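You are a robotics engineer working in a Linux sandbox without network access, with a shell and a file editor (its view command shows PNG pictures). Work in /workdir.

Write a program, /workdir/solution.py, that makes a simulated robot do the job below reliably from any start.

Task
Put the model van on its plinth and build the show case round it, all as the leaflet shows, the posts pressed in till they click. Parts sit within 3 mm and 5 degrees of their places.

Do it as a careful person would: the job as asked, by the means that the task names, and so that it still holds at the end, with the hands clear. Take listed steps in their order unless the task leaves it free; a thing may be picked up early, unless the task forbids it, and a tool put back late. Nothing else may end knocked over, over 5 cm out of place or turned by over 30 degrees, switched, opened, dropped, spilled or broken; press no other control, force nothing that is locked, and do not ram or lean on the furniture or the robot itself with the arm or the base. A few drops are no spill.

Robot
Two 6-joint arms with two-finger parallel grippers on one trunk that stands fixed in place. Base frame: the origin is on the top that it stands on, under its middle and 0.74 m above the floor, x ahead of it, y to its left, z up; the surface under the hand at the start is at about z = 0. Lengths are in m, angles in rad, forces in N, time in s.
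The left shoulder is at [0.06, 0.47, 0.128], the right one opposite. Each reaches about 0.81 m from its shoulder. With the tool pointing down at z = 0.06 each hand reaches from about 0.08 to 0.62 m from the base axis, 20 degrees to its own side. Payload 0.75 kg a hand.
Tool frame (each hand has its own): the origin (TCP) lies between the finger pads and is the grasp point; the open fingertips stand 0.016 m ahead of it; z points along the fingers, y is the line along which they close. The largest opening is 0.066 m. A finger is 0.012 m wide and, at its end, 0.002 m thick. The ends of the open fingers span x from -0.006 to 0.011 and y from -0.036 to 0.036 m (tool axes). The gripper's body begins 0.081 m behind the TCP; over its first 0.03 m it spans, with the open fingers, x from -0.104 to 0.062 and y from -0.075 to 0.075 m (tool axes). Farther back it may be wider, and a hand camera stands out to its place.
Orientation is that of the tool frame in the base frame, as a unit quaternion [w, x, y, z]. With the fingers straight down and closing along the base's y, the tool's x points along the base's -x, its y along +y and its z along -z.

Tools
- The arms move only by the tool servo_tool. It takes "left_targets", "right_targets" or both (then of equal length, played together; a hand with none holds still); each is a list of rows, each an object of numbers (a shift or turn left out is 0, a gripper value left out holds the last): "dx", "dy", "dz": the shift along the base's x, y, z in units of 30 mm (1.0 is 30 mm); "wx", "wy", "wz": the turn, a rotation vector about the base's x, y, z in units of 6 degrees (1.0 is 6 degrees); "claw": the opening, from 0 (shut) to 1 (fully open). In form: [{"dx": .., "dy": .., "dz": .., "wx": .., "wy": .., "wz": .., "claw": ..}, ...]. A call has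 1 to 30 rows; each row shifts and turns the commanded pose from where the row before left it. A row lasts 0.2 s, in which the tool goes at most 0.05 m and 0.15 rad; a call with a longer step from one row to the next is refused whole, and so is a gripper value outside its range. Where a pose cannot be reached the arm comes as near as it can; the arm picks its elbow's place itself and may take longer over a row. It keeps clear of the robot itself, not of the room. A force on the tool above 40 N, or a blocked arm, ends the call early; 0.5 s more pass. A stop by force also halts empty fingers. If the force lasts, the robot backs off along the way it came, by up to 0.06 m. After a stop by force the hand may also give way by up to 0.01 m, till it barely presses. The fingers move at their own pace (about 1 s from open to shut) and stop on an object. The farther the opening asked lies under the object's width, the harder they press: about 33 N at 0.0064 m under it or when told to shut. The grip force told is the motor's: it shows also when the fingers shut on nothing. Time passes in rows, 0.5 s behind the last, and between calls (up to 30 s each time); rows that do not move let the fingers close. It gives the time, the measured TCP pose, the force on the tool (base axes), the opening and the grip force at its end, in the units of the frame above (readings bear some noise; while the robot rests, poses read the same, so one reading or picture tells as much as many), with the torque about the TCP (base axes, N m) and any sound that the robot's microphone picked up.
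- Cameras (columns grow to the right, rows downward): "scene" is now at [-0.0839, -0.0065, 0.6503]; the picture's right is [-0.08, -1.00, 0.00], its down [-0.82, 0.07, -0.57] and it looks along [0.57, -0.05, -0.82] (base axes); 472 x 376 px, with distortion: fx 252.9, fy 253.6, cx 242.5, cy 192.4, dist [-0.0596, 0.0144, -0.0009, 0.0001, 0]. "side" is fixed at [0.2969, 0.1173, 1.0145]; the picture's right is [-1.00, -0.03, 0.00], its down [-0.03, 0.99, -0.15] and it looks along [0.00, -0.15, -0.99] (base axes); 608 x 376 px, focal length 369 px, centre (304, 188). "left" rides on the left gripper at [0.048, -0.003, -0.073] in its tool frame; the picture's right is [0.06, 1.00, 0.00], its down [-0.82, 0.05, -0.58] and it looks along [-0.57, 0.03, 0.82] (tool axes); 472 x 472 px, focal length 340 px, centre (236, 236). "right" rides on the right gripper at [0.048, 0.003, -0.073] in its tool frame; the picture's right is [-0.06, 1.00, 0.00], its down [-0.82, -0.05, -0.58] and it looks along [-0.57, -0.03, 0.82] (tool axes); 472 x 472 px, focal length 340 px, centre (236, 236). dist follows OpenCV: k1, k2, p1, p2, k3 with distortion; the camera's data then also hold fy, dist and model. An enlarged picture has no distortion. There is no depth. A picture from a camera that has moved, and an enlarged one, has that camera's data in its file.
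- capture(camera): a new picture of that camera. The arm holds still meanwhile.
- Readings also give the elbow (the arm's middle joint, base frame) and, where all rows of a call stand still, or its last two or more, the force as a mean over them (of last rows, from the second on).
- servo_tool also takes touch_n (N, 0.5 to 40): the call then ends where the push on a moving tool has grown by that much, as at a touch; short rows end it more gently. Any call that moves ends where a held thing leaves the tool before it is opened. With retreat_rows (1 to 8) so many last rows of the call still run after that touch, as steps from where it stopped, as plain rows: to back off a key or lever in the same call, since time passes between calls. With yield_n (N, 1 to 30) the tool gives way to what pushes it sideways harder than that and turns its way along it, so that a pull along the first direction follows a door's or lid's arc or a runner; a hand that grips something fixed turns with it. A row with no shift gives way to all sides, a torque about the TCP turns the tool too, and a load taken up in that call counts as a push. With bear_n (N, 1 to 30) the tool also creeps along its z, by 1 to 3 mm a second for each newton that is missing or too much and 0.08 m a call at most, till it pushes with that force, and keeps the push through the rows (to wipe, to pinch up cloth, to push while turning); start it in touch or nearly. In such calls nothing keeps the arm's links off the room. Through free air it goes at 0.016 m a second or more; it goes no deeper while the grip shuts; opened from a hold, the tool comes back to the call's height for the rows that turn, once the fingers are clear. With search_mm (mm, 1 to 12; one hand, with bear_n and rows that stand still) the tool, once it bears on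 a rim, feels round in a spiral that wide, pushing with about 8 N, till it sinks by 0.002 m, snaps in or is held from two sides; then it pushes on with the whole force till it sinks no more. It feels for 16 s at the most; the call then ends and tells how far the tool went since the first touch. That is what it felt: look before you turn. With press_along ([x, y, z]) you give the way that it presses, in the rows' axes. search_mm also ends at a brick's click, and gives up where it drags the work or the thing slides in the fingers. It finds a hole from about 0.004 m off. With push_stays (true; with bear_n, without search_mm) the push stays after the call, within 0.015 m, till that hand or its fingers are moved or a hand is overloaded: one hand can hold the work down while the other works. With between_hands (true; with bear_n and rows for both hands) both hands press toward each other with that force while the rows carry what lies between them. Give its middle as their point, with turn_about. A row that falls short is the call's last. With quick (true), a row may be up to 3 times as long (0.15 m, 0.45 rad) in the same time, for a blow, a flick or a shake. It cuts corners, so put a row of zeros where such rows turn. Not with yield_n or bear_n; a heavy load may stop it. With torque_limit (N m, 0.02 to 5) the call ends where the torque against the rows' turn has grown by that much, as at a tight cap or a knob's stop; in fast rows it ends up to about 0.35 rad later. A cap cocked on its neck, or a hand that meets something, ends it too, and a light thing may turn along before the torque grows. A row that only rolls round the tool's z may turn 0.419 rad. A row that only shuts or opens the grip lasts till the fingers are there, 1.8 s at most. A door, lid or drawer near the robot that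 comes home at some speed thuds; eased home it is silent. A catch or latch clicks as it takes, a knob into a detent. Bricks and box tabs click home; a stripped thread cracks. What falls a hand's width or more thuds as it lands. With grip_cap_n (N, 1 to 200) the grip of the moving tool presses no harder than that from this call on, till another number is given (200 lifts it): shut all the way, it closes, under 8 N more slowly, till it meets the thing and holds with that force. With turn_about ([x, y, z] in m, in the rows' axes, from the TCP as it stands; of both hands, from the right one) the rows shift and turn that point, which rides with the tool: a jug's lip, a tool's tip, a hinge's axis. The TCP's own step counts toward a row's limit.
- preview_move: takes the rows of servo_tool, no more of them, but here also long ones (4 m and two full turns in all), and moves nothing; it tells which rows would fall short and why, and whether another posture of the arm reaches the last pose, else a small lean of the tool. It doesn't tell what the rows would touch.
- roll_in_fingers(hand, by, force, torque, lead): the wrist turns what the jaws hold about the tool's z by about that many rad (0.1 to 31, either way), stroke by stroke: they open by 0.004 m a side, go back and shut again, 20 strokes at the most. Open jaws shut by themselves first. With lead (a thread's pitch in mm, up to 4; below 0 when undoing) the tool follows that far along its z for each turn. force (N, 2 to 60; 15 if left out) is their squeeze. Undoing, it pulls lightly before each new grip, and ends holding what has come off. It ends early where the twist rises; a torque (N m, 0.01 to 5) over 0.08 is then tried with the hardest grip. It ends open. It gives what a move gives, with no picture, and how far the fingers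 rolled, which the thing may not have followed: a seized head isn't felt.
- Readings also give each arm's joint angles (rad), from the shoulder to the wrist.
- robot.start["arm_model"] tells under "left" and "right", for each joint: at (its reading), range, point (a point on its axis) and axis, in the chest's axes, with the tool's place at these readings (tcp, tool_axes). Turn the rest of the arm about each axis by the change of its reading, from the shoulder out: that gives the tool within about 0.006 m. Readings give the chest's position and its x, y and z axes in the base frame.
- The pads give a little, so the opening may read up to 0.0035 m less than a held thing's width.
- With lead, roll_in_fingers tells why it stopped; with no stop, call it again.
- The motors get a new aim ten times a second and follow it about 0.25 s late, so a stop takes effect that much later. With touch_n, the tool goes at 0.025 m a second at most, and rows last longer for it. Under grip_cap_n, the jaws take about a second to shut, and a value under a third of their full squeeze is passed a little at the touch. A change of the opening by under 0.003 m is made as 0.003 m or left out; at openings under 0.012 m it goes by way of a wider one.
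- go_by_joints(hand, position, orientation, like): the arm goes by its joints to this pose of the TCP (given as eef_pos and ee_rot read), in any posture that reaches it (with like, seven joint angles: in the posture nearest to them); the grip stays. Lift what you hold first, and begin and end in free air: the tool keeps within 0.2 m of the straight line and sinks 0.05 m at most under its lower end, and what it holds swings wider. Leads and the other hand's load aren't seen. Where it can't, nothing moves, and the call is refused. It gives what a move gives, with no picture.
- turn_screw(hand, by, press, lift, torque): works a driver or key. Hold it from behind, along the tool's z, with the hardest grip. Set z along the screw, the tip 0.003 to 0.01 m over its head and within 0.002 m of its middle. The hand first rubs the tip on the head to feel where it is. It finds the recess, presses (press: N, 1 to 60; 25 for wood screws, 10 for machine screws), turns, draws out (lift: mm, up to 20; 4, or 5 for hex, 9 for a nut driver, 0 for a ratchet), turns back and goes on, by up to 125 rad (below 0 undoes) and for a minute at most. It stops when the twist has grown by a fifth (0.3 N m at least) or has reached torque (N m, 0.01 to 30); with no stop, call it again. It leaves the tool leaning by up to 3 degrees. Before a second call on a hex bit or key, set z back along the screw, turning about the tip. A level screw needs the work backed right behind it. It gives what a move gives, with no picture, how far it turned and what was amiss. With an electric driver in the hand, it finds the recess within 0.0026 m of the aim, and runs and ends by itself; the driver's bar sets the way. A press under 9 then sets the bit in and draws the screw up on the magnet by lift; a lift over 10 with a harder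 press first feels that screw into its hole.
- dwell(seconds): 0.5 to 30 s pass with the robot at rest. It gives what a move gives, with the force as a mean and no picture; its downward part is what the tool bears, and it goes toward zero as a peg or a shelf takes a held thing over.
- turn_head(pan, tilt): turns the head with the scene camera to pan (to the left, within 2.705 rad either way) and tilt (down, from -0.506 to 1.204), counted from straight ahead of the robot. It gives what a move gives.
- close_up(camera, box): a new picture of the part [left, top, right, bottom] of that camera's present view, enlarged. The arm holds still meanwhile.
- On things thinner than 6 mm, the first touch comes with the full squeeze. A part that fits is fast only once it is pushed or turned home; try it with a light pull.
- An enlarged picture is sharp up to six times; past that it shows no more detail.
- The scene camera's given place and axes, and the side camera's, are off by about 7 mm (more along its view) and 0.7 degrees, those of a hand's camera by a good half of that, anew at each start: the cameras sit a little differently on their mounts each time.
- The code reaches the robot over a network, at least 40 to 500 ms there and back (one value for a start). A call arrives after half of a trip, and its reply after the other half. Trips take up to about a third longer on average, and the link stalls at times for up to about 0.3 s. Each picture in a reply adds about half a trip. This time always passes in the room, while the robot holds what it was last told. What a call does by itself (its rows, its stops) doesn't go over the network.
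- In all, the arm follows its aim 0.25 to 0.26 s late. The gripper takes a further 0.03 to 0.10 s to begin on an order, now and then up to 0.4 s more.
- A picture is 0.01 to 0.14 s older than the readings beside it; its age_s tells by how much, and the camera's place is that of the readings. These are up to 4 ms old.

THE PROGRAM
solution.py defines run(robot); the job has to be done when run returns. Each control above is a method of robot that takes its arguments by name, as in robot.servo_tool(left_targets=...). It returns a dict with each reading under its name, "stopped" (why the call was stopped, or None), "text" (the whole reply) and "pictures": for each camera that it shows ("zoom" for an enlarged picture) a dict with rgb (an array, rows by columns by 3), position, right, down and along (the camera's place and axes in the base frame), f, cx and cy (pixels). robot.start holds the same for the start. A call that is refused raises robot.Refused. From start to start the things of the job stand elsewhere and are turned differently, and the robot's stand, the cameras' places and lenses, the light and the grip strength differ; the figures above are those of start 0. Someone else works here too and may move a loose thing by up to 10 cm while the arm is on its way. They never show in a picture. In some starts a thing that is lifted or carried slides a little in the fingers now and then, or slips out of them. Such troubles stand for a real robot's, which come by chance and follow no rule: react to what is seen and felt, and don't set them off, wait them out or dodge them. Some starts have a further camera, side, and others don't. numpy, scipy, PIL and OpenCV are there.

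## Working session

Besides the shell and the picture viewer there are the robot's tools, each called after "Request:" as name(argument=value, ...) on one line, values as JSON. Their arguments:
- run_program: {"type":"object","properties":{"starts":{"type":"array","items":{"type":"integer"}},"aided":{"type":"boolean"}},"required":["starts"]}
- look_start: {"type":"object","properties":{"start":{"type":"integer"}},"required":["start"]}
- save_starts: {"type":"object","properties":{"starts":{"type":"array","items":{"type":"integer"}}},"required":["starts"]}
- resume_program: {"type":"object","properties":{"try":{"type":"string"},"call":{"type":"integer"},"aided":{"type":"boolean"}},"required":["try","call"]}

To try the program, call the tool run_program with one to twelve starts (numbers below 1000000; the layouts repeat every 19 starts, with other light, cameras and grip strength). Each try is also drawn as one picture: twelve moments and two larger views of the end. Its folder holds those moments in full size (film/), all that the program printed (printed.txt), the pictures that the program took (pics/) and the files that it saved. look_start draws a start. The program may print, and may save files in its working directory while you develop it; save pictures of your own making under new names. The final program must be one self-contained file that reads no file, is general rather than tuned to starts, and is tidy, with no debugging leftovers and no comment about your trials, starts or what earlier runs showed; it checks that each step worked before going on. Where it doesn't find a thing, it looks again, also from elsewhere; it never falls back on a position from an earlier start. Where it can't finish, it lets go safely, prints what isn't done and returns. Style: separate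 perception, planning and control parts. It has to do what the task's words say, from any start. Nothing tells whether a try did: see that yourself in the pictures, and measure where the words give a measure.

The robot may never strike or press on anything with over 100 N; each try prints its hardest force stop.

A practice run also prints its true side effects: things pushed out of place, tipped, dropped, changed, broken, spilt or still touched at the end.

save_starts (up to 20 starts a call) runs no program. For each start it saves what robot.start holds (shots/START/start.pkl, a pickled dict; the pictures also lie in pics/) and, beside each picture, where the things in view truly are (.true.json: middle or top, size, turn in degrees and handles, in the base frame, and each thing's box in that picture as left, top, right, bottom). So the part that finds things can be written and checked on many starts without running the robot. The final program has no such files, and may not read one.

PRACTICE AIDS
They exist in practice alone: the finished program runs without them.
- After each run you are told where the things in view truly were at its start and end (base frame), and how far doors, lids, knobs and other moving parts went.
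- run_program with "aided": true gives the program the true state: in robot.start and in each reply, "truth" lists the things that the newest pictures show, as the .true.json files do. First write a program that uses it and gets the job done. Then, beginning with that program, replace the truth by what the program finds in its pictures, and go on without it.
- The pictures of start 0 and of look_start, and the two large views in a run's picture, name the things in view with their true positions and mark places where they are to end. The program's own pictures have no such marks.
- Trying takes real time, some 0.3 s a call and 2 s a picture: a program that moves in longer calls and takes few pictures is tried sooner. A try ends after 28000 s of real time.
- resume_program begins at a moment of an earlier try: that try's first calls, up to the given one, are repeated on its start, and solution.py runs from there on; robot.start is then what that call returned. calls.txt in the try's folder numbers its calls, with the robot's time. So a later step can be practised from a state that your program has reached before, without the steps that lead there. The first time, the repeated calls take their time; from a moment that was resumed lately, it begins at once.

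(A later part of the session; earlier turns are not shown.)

View /workdir/pics/m.png

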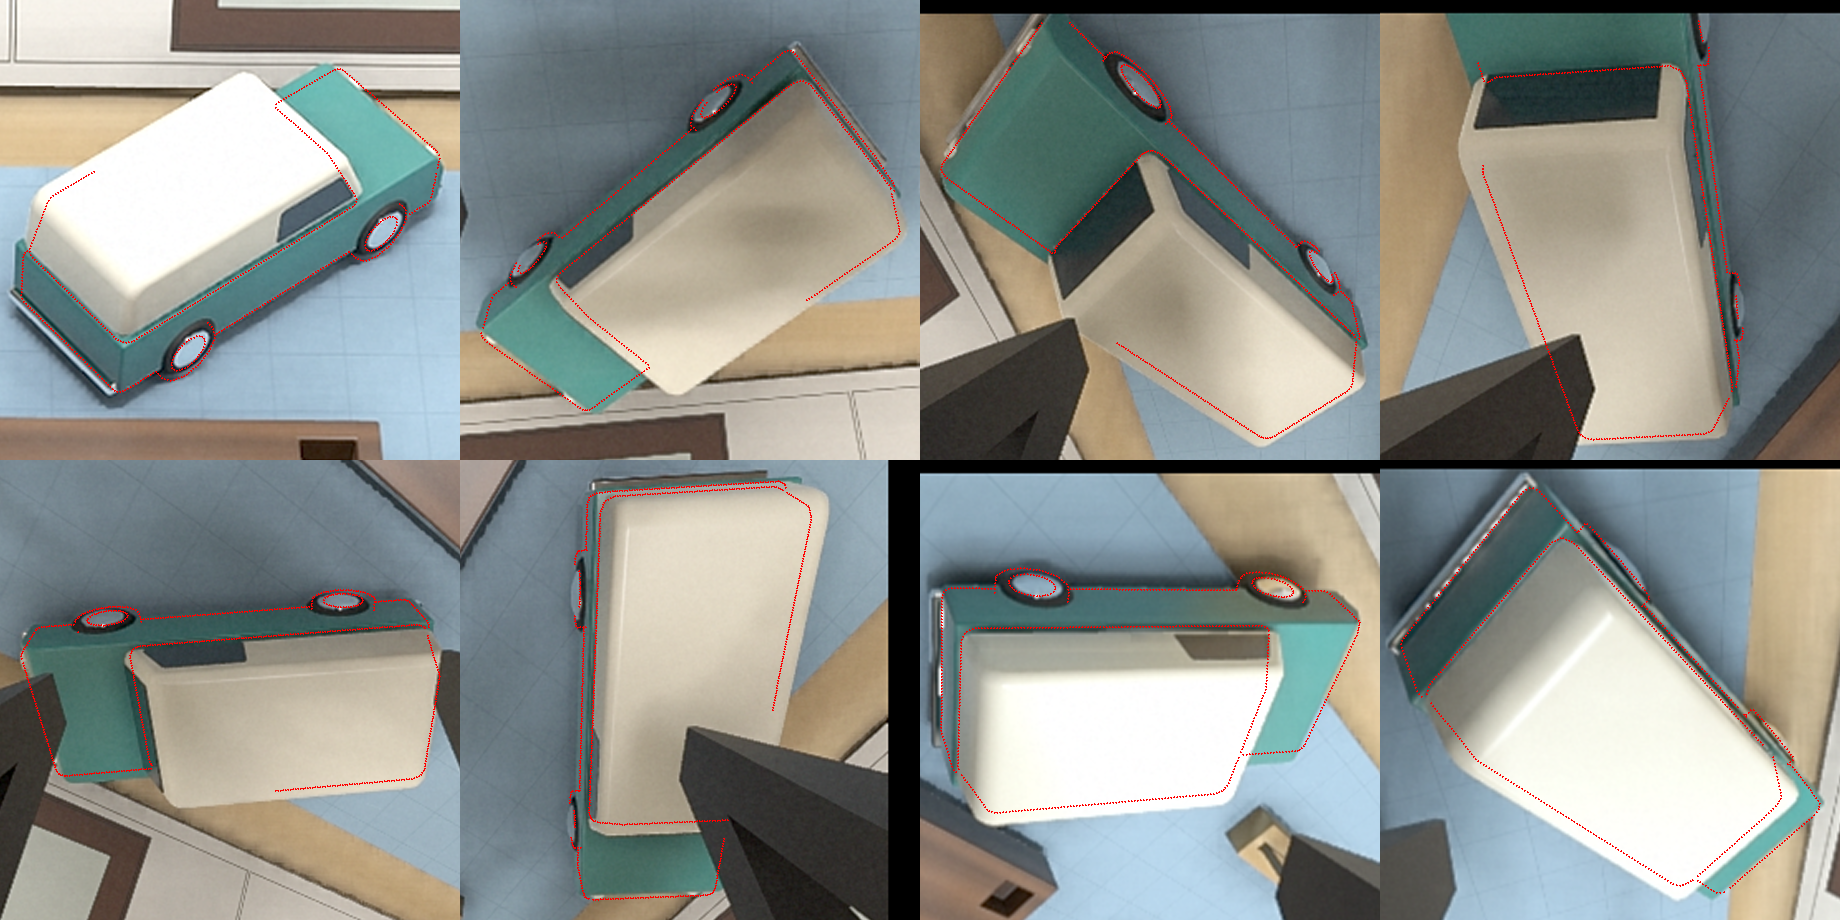

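```bash
cd /workdir && ls -la . src runs && cat src/a_geom.py
```

```text
.:
total 112
drwxr-xr-x  8 agent agent 4096 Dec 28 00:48 .
drwxr-xr-x 22 root  root  4096 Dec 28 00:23 ..
drwxr-xr-x  2 agent agent 4096 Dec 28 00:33 __pycache__
-rw-r--r--  1 agent agent 1018 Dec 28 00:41 bp.py
-rw-r--r--  1 agent agent 1357 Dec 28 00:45 cal_arm.py
-rw-r--r--  1 agent agent 1033 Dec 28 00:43 cal_b.py
-rw-r--r--  1 agent agent 1262 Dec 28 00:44 cal_b2.py
-rw-r--r--  1 agent agent 1955 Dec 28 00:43 cal_f.py
-rw-r--r--  1 agent agent  671 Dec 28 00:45 cal_step.py
-rw-r--r--  1 agent agent 3317 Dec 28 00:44 calib.py
-rw-r--r--  1 agent agent 9866 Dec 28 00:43 cams.pkl
-rw-r--r--  1 agent agent 8711 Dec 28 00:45 cams2.pkl
-rw-r--r--  1 agent agent 5208 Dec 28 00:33 dev.py
-rw-r--r--  1 agent agent 1196 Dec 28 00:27 mont.py
-rw-r--r--  1 agent agent  874 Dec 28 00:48 ov_van.py
drwxr-xr-x  2 agent agent 4096 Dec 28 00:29 pics
drwxr-xr-x  9 agent agent 4096 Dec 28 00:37 runs
-rw-r--r--  1 agent agent 3556 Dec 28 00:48 shapes_dev.py
drwxr-xr-x 21 agent agent 4096 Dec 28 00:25 shots
-rw-r--r--  1 agent agent 2150 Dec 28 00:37 solution.py
drwxr-xr-x  2 agent agent 4096 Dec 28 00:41 src
drwxr-xr-x  3 agent agent 4096 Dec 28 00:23 start0
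-rw-r--r--  1 agent agent  733 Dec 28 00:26 summ.py

runs:
total 36
drwxr-xr-x 9 agent agent 4096 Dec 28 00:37 .
drwxr-xr-x 8 agent agent 4096 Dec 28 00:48 ..
drwxr-xr-x 3 agent agent 4096 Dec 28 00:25 002_start1
drwxr-xr-x 4 agent agent 4096 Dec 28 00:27 003_start0
drwxr-xr-x 4 agent agent 4096 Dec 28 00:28 004_start0
drwxr-xr-x 4 agent agent 4096 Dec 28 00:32 005_start0
drwxr-xr-x 4 agent agent 4096 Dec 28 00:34 006_start0
drwxr-xr-x 4 agent agent 4096 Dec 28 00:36 007_start0
drwxr-xr-x 4 agent agent 4096 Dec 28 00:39 008_start0

src:
total 36
drwxr-xr-x 2 agent agent  4096 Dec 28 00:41 .
drwxr-xr-x 8 agent agent  4096 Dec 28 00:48 ..
-rw-r--r-- 1 agent agent  4248 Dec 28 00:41 a_geom.py
-rw-r--r-- 1 agent agent  4012 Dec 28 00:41 b_model.py
-rw-r--r-- 1 agent agent 15682 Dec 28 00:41 c_track.py
"""Puts the model van on its plinth and builds the show case round it.

Parts of this file:
  geometry    poses and the arms' kinematics
  models      shapes of the kit's parts and of the hand
  perception  fits those shapes to the edges in the pictures
  planning    picks hand, grasp and route for each part
  control     moves the arms and carries out the leaflet's steps

World poses are 4 x 4 matrices in the board's frame: the origin lies on the table under the
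plinth's middle, x points away from the name plate, y to the left, z up.
"""
import itertools

import cv2
import numpy as np
from scipy.ndimage import gaussian_filter1d, maximum_filter1d
from scipy.spatial import ConvexHull
from scipy.spatial.transform import Rotation

MM = 1e-3
DEG = np.pi / 180


# ======================================================================================
# Geometry
# ======================================================================================

def turn(vector):
    return cv2.Rodrigues(np.asarray(vector, float))[0]


def turn_vector(rot):
    return Rotation.from_matrix(rot).as_rotvec()


def pose(position=(0, 0, 0), rot=None):
    T = np.eye(4)
    T[:3, 3] = position
    if rot is not None:
        T[:3, :3] = rot
    return T


def flat_pose(x, y, z, yaw=0.0):
    return pose((x, y, z), turn((0, 0, yaw)))


def inverse(T):
    return pose(-T[:3, :3].T @ T[:3, 3], T[:3, :3].T)


def apply(T, points):
    return np.asarray(points, float) @ T[:3, :3].T + T[:3, 3]


def shifted(T, shift):
    return pose(T[:3, 3] + shift, T[:3, :3])


def raised(T, height):
    return shifted(T, (0, 0, height))


def nudged(T, step):
    """T shifted by step[:3] and turned about its own origin by step[3:], in the outer axes."""
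    return pose(T[:3, 3] + step[:3], turn(step[3:]) @ T[:3, :3])


def gap(goal, T):
    """The step that nudges T to goal."""
    return np.r_[goal[:3, 3] - T[:3, 3], turn_vector(goal[:3, :3] @ T[:3, :3].T)]


def local_step(step):
    return pose(step[:3], turn(step[3:]))


def cross_matrix(v):
    return np.array([[0, -v[2], v[1]], [v[2], 0, -v[0]], [-v[1], v[0], 0]])


def nearest_rotation(matrix):
    u, _, vt = np.linalg.svd(matrix)
    return u @ vt


def yaw_of(T):
    return np.arctan2(T[1, 0] - T[0, 1], T[0, 0] + T[1, 1])


def lean_of(T):
    return np.arccos(np.clip(T[2, 2], -1, 1))


def norm(v):
    return float(np.linalg.norm(v))


def spread(shift, angle):
    """Six standard deviations, from a shift's and a turn's (one number or three each)."""
    return np.r_[np.broadcast_to(shift, 3), np.broadcast_to(angle, 3)].astype(float)


class Kinematics:
    """An arm's six turning joints, in the base frame."""

    JOINTS = [0, 1, 3, 4, 5, 6]

    def __init__(self, model, chest):
        self.home = np.array(model["at"])[self.JOINTS]
        self.limits = np.array(model["range"])[self.JOINTS]
        self.points = np.array(model["point"])[self.JOINTS] + chest
        axes = np.array(model["axis"])[self.JOINTS]
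        self.axes = axes / np.linalg.norm(axes, axis=1)[:, None]
        self.tool = pose(np.array(model["tcp"]) + chest, nearest_rotation(np.array(model["tool_axes"]).T))
        self.shoulder = self.points[1]

    def chain(self, q):
        """The tool's pose, and a point on each joint's axis and its direction."""
        T, points, axes = np.eye(4), np.empty((6, 3)), np.empty((6, 3))
        for i in range(6):
            points[i], axes[i] = apply(T, self.points[i]), T[:3, :3] @ self.axes[i]
            rot = turn(self.axes[i] * (q[i] - self.home[i]))
            T = T @ pose(self.points[i] - rot @ self.points[i], rot)
        return T @ self.tool, points, axes

    def forward(self, q):
        T, points, axes = self.chain(q)
        return T, np.vstack([np.cross(axes, T[:3, 3] - points).T, axes.T])

    def solve(self, goal, q):
        """Joint angles near q that reach goal, or None."""
        q = np.array(q, float)
        for _ in range(25):
            T, jac = self.forward(q)
            error = gap(goal, T)
            if np.abs(error).max() < 2e-5:
                return q
            step = np.linalg.solve(jac.T @ jac + 1e-6 * np.eye(6), jac.T @ error)
            q += step * min(1.0, 0.4 / np.abs(step).max())
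        return None
```

```bash
cd /workdir && cat src/b_model.py && cat src/c_track.py
```

```text
# ======================================================================================
# Models
# ======================================================================================

# Material: its usual colour, and the family whose members may border on each other unnoticed.
MATERIALS = {
    "room": ((190, 165, 125), "room"), "mat": ((150, 185, 220), "mat"), "rim": ((70, 55, 35), "rim"),
    "walnut": ((112, 78, 58), "walnut"), "walnut side": ((55, 45, 42), "walnut side"), "hole": ((45, 30, 22), "hole"),
    "beech": ((205, 168, 115), "beech"), "beech side": ((115, 92, 55), "beech side"),
    "post": ((24, 27, 32), "post"), "finger": ((48, 46, 43), "finger"), "frame": ((52, 62, 62), "frame"),
    "teal": ((32, 105, 100), "teal"), "cream": ((225, 217, 203), "cream"), "tyre": ((22, 22, 24), "tyre"),
    "hub": ((160, 175, 190), "hub"), "brass": ((140, 98, 18), "brass"), "glass": ((120, 145, 150), "glass"),
    "hidden": ((0, 0, 0), "hidden"),
}
MATERIAL = {name: k for k, name in enumerate(MATERIALS)}
FAMILY = np.array([list(MATERIALS).index(family) for _, family in MATERIALS.values()])


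def edge_tables():
    """For each pair of materials: the direction of the change in colour, and how far to trust it."""
    colours = np.array([colour for colour, _ in MATERIALS.values()], float)
    change = colours[None] - colours[:, None]
    grey = change.mean(2, keepdims=True)
    contrast = grey + 2.5 * (change - grey)
    contrast /= np.linalg.norm(contrast, axis=2, keepdims=True) + 1e-9
    trust = (np.linalg.norm(change, axis=2) > 45).astype(float)
    for first, second, value in (
            ("hidden", None, 0), ("room", "beech", 0), ("room", "beech side", 0), ("room", "cream", 0),
            ("walnut side", "mat", 0.15), ("beech side", "mat", 0.15), ("walnut side", "walnut", 0),
            ("rim", "room", 0.1), ("hole", "walnut", 0.3)):
        rows, columns = MATERIAL[first], slice(None) if second is None else MATERIAL[second]
        trust[rows, columns] = trust[columns, rows] = value
    return contrast, trust


CONTRAST, EDGE_TRUST = edge_tables()


class Solid:
    """A convex solid round some corners; side is the material of the faces that don't look up."""

    def __init__(self, corners, material, side=None, traced=True):
        self.corners = np.asarray(corners, float)
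        hull = ConvexHull(self.corners)
        planes, face = np.unique(np.round(hull.equations, 6) + 0.0, axis=0, return_inverse=True)
        self.normals, self.offsets = planes[:, :3], -planes[:, 3]
        self.materials = np.where(self.normals[:, 2] > 0.5, MATERIAL[material], MATERIAL[side or material])
        pairs = {tuple(sorted(np.delete(simplex, k))) for i, simplex in enumerate(hull.simplices) for k in range(3)
                 if face[i] != face[hull.neighbors[i, k]]}
        self.lines = self.corners[np.array(sorted(pairs))] if traced else np.zeros((0, 2, 3))


class Shape:
    def __init__(self, solids, lines=()):
        self.solids = solids
        self.lines = np.concatenate([solid.lines for solid in solids] + [np.reshape(lines, (-1, 2, 3))])


class Frame:
    """A pose that may ride on another frame."""

    def __init__(self, T, parent=None):
        self.parent, self.local = parent, np.array(T)

    @property
    def T(self):
        return self.local if self.parent is None else self.parent.T @ self.local

    @T.setter
    def T(self, T):
        self.local = T if self.parent is None else inverse(self.parent.T) @ T

    def rides_on(self, frame):
        return self is frame or (self.parent is not None and self.parent.rides_on(frame))


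class Body(Frame):
    def __init__(self, name, shape, T, parent=None):
        super().__init__(T, parent)
        self.name, self.shape = name, shape


def block(xs, ys, zs):
    """The corners of a box, from millimetres."""
    return np.array(list(itertools.product(xs, ys, zs)), float) * MM


def slab(x, y, half_x, half_y, zs):
    return block((x - half_x, x + half_x), (y - half_y, y + half_y), zs)

# ======================================================================================
# Perception: fitting the models to pictures
# ======================================================================================

class View:
    """A picture without distortion, and the frame of the camera that took it."""

    def __init__(self, picture, camera):
        self.rgb = picture["rgb"].astype(np.float32)
        self.f = float(picture["f"])
        self.centre = np.array([picture["cx"], picture["cy"]], float) - 0.5
        self.size = np.array(self.rgb.shape[1::-1])
        self.camera = camera

    def pixels(self, points):
        return points[..., :2] / points[..., 2:] * self.f + self.centre

    def rays(self, pixels):
        return np.c_[(pixels - self.centre) / self.f, np.ones(len(pixels))]

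    def shows(self, pixels, margin=0):
        return ((pixels >= margin) & (pixels <= self.size - 1 - margin)).all(-1)

    def colours(self, pixels):
        grid = pixels.astype(np.float32).reshape(len(pixels), -1, 2)
        found = cv2.remap(self.rgb, grid[..., 0], grid[..., 1], cv2.INTER_LINEAR, borderMode=cv2.BORDER_REPLICATE)
        return found.reshape(pixels.shape[:-1] + (3,))


def stated_camera(picture):
    axes = np.array([picture["right"], picture["down"], picture["along"]], float).T
    return pose(picture["position"], nearest_rotation(axes))


def cast(view, bodies, pixels):
    """For each pixel: depth, owning body's index and material of the nearest modelled surface."""
    rays = view.rays(pixels)
    depth, owner, material = np.full(len(rays), np.inf), np.full(len(rays), -1), np.zeros(len(rays), int)
    to_camera = inverse(view.camera.T)
    for index, body in enumerate(bodies):
        T = to_camera @ body.T
        origin, local = inverse(T)[:3, 3], rays @ T[:3, :3]
        for solid in body.shape.solids:
            corners = apply(T, solid.corners)
            if corners[:, 2].max() < 5 * MM:
                continue
            chosen = np.arange(len(rays))
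            if corners[:, 2].min() > 2 * MM:
                outline = view.pixels(corners)
                chosen = np.flatnonzero(((pixels >= outline.min(0)) & (pixels <= outline.max(0))).all(1))
            if not len(chosen):
                continue
            slope = local[chosen] @ solid.normals.T
            reach = (solid.offsets - solid.normals @ origin) / np.where(np.abs(slope) < 1e-12, 1e-12, slope)
            entering = np.where(slope < 0, reach, -np.inf)
            near, far = entering.max(1), np.where(slope < 0, np.inf, reach).min(1)
            hit = (near < far) & (near > 0) & (near < depth[chosen])
            chosen = chosen[hit]
            depth[chosen], owner[chosen] = near[hit], index
            material[chosen] = solid.materials[entering[hit].argmax(1)]
    return depth, owner, material


class Edges:
    """Points on the visible model edges of some bodies in one view, with the contrast across each."""

    def __init__(self, view, bodies, wanted, spacing=5.0, band=2.0):
        self.view, self.bodies = view, bodies
        parts = [self.sample(index, spacing) for index, body in enumerate(bodies) if body in wanted]
        self.body, self.line, self.point, self.direction = (np.concatenate(column) for column in zip(*parts))
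        self.project()
        if not len(self.body):
            self.contrast, self.weight = np.zeros((0, 3)), np.zeros(0)
            return
        sides = np.array([-band, -0.05, 0.05, band])
        probes = self.pixel[:, None] + sides[:, None] * self.normal[:, None]
        depth, owner, material = (a.reshape(-1, 4) for a in cast(view, bodies, probes.reshape(-1, 2)))
        own = (owner[:, 1:3] == self.body[:, None]) & (np.abs(depth[:, 1:3] - self.seen[:, 2:]) < 1.5 * MM)
        open_view = depth[:, 1:3].min(1) > self.seen[:, 2] - 1.5 * MM
        trust = EDGE_TRUST[material[:, 1], material[:, 2]]
        clean = ((FAMILY[material[:, 0]] == FAMILY[material[:, 1]])
                 & (FAMILY[material[:, 3]] == FAMILY[material[:, 2]]))
        self.contrast, self.weight = CONTRAST[material[:, 1], material[:, 2]], trust
        self.material = material[:, 1:3]
        self.keep(own.any(1) & open_view & clean & (trust > 0))

    def sample(self, index, spacing):
        body = self.bodies[index]
        lines = body.shape.lines
        ends = apply(inverse(self.view.camera.T) @ body.T, lines)
        depth = np.maximum(ends[..., 2], 15 * MM)
        length = np.linalg.norm(np.diff(ends[..., :2] / depth[..., None], axis=1)[:, 0], axis=1) * self.view.f
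        count = np.where(ends[..., 2].max(1) > 15 * MM, np.minimum(np.round(length / spacing), 400), 0).astype(int)
        line = np.repeat(np.arange(len(lines)), count)
        share = (np.arange(len(line)) - np.repeat(np.cumsum(count) - count, count) + 0.5) / count[line]
        share = share * depth[line, 0] / (share * depth[line, 0] + (1 - share) * depth[line, 1])
        seen = ends[line, 0] + share[:, None] * (ends[line, 1] - ends[line, 0])
        inside = seen[:, 2] > 15 * MM
        inside[inside] = self.view.shows(self.view.pixels(seen[inside]), 4)
        line, share = line[inside], share[inside]
        span = lines[line, 1] - lines[line, 0]
        return (np.full(len(line), index), line + 1000 * index, lines[line, 0] + share[:, None] * span,
                span / np.linalg.norm(span, axis=1)[:, None])

    def keep(self, chosen):
        for name, value in list(vars(self).items()):
            if isinstance(value, np.ndarray):
                setattr(self, name, value[chosen])

    def project(self):
        poses = np.array([body.T for body in self.bodies])[self.body]
        camera = self.view.camera.T
        self.world = np.einsum("nij,nj->ni", poses[:, :3, :3], self.point) + poses[:, :3, 3]
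        self.seen = (self.world - camera[:3, 3]) @ camera[:3, :3]
        self.pixel = self.view.pixels(self.seen)
        along = np.einsum("nij,nj->ni", poses[:, :3, :3], self.direction) @ camera[:3, :3]
        tangent = along[:, :2] - self.seen[:, :2] * along[:, 2:] / self.seen[:, 2:]
        tangent /= np.linalg.norm(tangent, axis=1)[:, None] + 1e-12
        self.normal = np.c_[-tangent[:, 1], tangent[:, 0]]

    def slopes(self, free):
        """How far each point moves across its edge, in pixels, for a step of each free frame."""
        depth = self.seen[:, 2:]
        pull = np.c_[self.normal, -(self.normal * self.seen[:, :2]).sum(1) / depth[:, 0]] * self.view.f / depth
        pull = pull @ self.view.camera.T[:3, :3].T
        slopes = np.zeros((len(pull), 6 * len(free)))
        for k, frame in enumerate(free):
            moves = np.array([body.rides_on(frame) for body in self.bodies], float)[self.body]
            moves -= self.view.camera.rides_on(frame)
            slopes[:, 6 * k:6 * k + 6] = moves[:, None] * np.c_[pull, np.cross(self.world - frame.T[:3, 3], pull)]
        return slopes

    def scan(self, reach):
        """Reads the picture across each edge: the expected contrast's strength, by offset."""
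        step = 0.5 if reach < 12 else 1.0
        self.offsets = tuple(np.arange(-np.ceil(reach) - 2, np.ceil(reach) + 2.01, step))
        self.anchor = self.pixel.copy()
        if not len(self.body):
            self.strength = self.rise = np.zeros((0, len(self.offsets)))
            return
        tangent = np.c_[self.normal[:, 1], -self.normal[:, 0]]
        grid = (self.pixel[:, None, None] + np.array(self.offsets)[:, None, None] * self.normal[:, None, None]
                + np.arange(-1.5, 2)[:, None] * tangent[:, None, None])
        colours = self.view.colours(grid).mean(2)
        self.rise = gaussian_filter1d(np.einsum("nsc,nc->ns", colours, self.contrast), 0.8 / step, order=1) / step
        level = gaussian_filter1d(colours.mean(2), 2.0 / step) + 20
        self.strength = np.where(self.view.shows(grid[:, :, 1], 1), self.rise / level, 0)

    def support(self):
        """Each offset's vote for being the edge, between 0 and 1."""
        return np.clip((self.strength - FAINT_EDGE) / (CLEAR_EDGE - FAINT_EDGE), 0, 1) ** 0.5 * (
            self.strength / (maximum_filter1d(self.strength, 7, axis=1) + 1e-9)).clip(0, 1) ** 2

    def match(self, reach):
        """Picks for each point the likeliest edge within reach pixels, to a fraction of a pixel."""
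        self.scan(reach)
        offsets, rise = np.array(self.offsets), self.rise
        peak = np.zeros(rise.shape, bool)
        peak[:, 1:-1] = (rise[:, 1:-1] >= rise[:, :-2]) & (rise[:, 1:-1] > rise[:, 2:])
        merit = np.where(peak & (np.abs(offsets) <= reach), self.strength, 0) * np.exp(-(offsets / reach) ** 2)
        best, rows = np.clip(merit.argmax(1), 1, len(offsets) - 2), np.arange(len(rise))
        left, mid, right = (rise[rows, best + k] for k in (-1, 0, 1))
        self.target = offsets[best] + (offsets[1] - offsets[0]) * np.clip(
            0.5 * (right - left) / (2 * mid - left - right + 1e-9), -1, 1)
        strength = np.where(merit.max(1, initial=0) > 0, self.strength[rows, best], 0)
        self.quality = np.clip((strength - FAINT_EDGE) / (CLEAR_EDGE - FAINT_EDGE), 0, 1)

    def misses(self):
        return self.target - ((self.pixel - self.anchor) * self.normal).sum(1)

    def agreement(self, chosen=None):
        """The share of points that lie on an edge of the picture, and the number of points."""
        weight = self.weight * (1 if chosen is None else np.isin(
            self.body, [k for k, body in enumerate(self.bodies) if body in chosen]))
        tolerance = 1.0 + 0.2 * MM * self.view.f / self.seen[:, 2]
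        return (weight * (self.quality > 0.1) * (np.abs(self.misses()) < tolerance)).sum(), weight.sum()


FAINT_EDGE, CLEAR_EDGE = 0.012, 0.06


class Belief:
    """What is known of a frame's pose before a fit: it lies at mean in the frame anchor (or the world)."""

    def __init__(self, frame, deviation, anchor=None, mean=None, axes=None):
        self.frame, self.anchor = frame, anchor
        self.mean = inverse(self.origin()) @ frame.T if mean is None else mean
        deviation = np.asarray(deviation, float)
        self.root = np.diag(1 / deviation) if deviation.ndim == 1 else np.linalg.inv(np.linalg.cholesky(deviation))
        if axes is not None:
            self.root = self.root @ np.kron(np.eye(2), axes.T)

    def origin(self):
        return np.eye(4) if self.anchor is None else self.anchor.T

    def rows(self, free):
        origin = self.origin()
        root = self.root @ np.kron(np.eye(2), origin[:3, :3].T)
        slopes = np.zeros((6, 6 * len(free)))
        for k, frame in enumerate(free):
            moves = float(self.frame.rides_on(frame)) - float(self.anchor is not None and self.anchor.rides_on(frame))
            block = np.eye(6)
            block[:3, 3:] = -cross_matrix(self.frame.T[:3, 3] - frame.T[:3, 3])
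            slopes[:, 6 * k:6 * k + 6] = moves * block
        return root @ slopes, root @ gap(origin @ self.mean, self.frame.T)


class Fit:
    """Moves the frames that the beliefs name until the bodies' edges lie on those of the views."""

    def __init__(self, views, bodies, wanted, beliefs):
        self.views, self.bodies, self.wanted, self.beliefs = views, bodies, wanted, beliefs
        self.free = list(dict.fromkeys(belief.frame for belief in beliefs))
        self.edges, self.covariance = [], None

    def prior(self):
        slopes, misses = zip(*(belief.rows(self.free) for belief in self.beliefs))
        return np.vstack(slopes), np.concatenate(misses)

    def step(self, step):
        for k, frame in enumerate(self.free):
            frame.T = nudged(frame.T, step[6 * k:6 * k + 6])

    def search(self, rounds=2):
        """Votes over the whole range that the beliefs allow; for starts that are many pixels off."""
        rng = np.random.default_rng(0)
        for round_ in range(rounds):
            prior, prior_miss = self.prior()
            root = np.linalg.cholesky(np.linalg.inv(prior.T @ prior)) * (1.0 if round_ == 0 else 0.4)
            tables = []
            for view in self.views:
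                edges = Edges(view, self.bodies, self.wanted, spacing=6.0)
                if len(edges.body) > 4:
                    edges.keep(rng.permutation(len(edges.body))[:350])
                    slopes = edges.slopes(self.free) @ root
                    edges.scan(np.clip(3.2 * np.percentile(np.linalg.norm(slopes, axis=1), 80), 12, 90))
                    tables.append((slopes, edges.support(), edges.weight))
            if not tables:
                return self
            widest = max(np.percentile(np.linalg.norm(slopes, axis=1), 70) for slopes, _, _ in tables)
            crowd, tolerance = rng.standard_normal((2500, len(root))) * 1.1, max(widest / 5, 1.5)
            crowd[0] = 0
            for _ in range(8):
                score = -1.0 * (((crowd @ (prior @ root).T) - prior_miss) ** 2).sum(1)
                for slopes, support, weight in tables:
                    score += self.votes(crowd @ slopes.T, support, tolerance) @ weight
                best = crowd[np.argsort(-score)[:40]]
                pairs = rng.integers(0, len(best), (3, 900))
                crowd = np.vstack([best, best[pairs[0] // 2] + 0.5 * (best[pairs[1]] - best[pairs[2]])
                                   + 0.02 * rng.standard_normal((900, len(root)))])
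                tolerance = max(tolerance * 0.7, 1.2)
            self.step(root @ best[0])
        return self

    @staticmethod
    def votes(shifts, support, tolerance):
        table = gaussian_filter1d(maximum_filter1d(support, 2 * int(tolerance) + 1, axis=1), tolerance / 2, axis=1)
        table -= table.mean(1, keepdims=True)
        table[:, [0, -1]] = 0
        index = np.clip(np.rint(shifts + table.shape[1] // 2), 0, table.shape[1] - 1).astype(int)
        return table[np.arange(len(table)), index]

    def refine(self, reaches=(6, 3, 2)):
        for reach in reaches:
            self.edges = [Edges(view, self.bodies, self.wanted, spacing=4.0) for view in self.views]
            for edges in self.edges:
                edges.match(reach)
            for cut in (reach, 0.6 * reach, 0.4 * reach, 0.4 * reach):
                slopes, misses = self.prior()
                hessian, gradient = slopes.T @ slopes, slopes.T @ misses
                for edges in self.edges:
                    slopes, misses, weight = edges.slopes(self.free), edges.misses(), self.weights(edges, cut)
                    hessian += slopes.T @ (slopes * weight[:, None])
                    gradient += slopes.T @ (misses * weight)
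                self.covariance = np.linalg.inv(hessian)
                self.step(self.covariance @ gradient)
                for edges in self.edges:
                    edges.project()
        return self

    @staticmethod
    def weights(edges, cut):
        """Points of one line share that line's error, so together they count for little more than one."""
        scale = edges.view.f / edges.seen[:, 2]
        weight = edges.weight * edges.quality / (1 + (edges.misses() / (cut * 0.5 + 0.05 * MM * scale)) ** 2) ** 2
        _, line, count = np.unique(edges.line, return_inverse=True, return_counts=True)
        return weight / (0.3 ** 2 + count[line] * (0.08 ** 2 + (0.04 * MM * scale) ** 2))

    def agreement(self, chosen=None):
        """The share of the chosen bodies' edge points that were found, and how many there were."""
        found, total = np.sum([edges.agreement(chosen) for edges in self.edges], axis=0)
        return found / max(total, 1e-9), total

    def uncertainty(self, frame):
        k = 6 * self.free.index(frame)
        return self.covariance[k:k + 6, k:k + 6]
```

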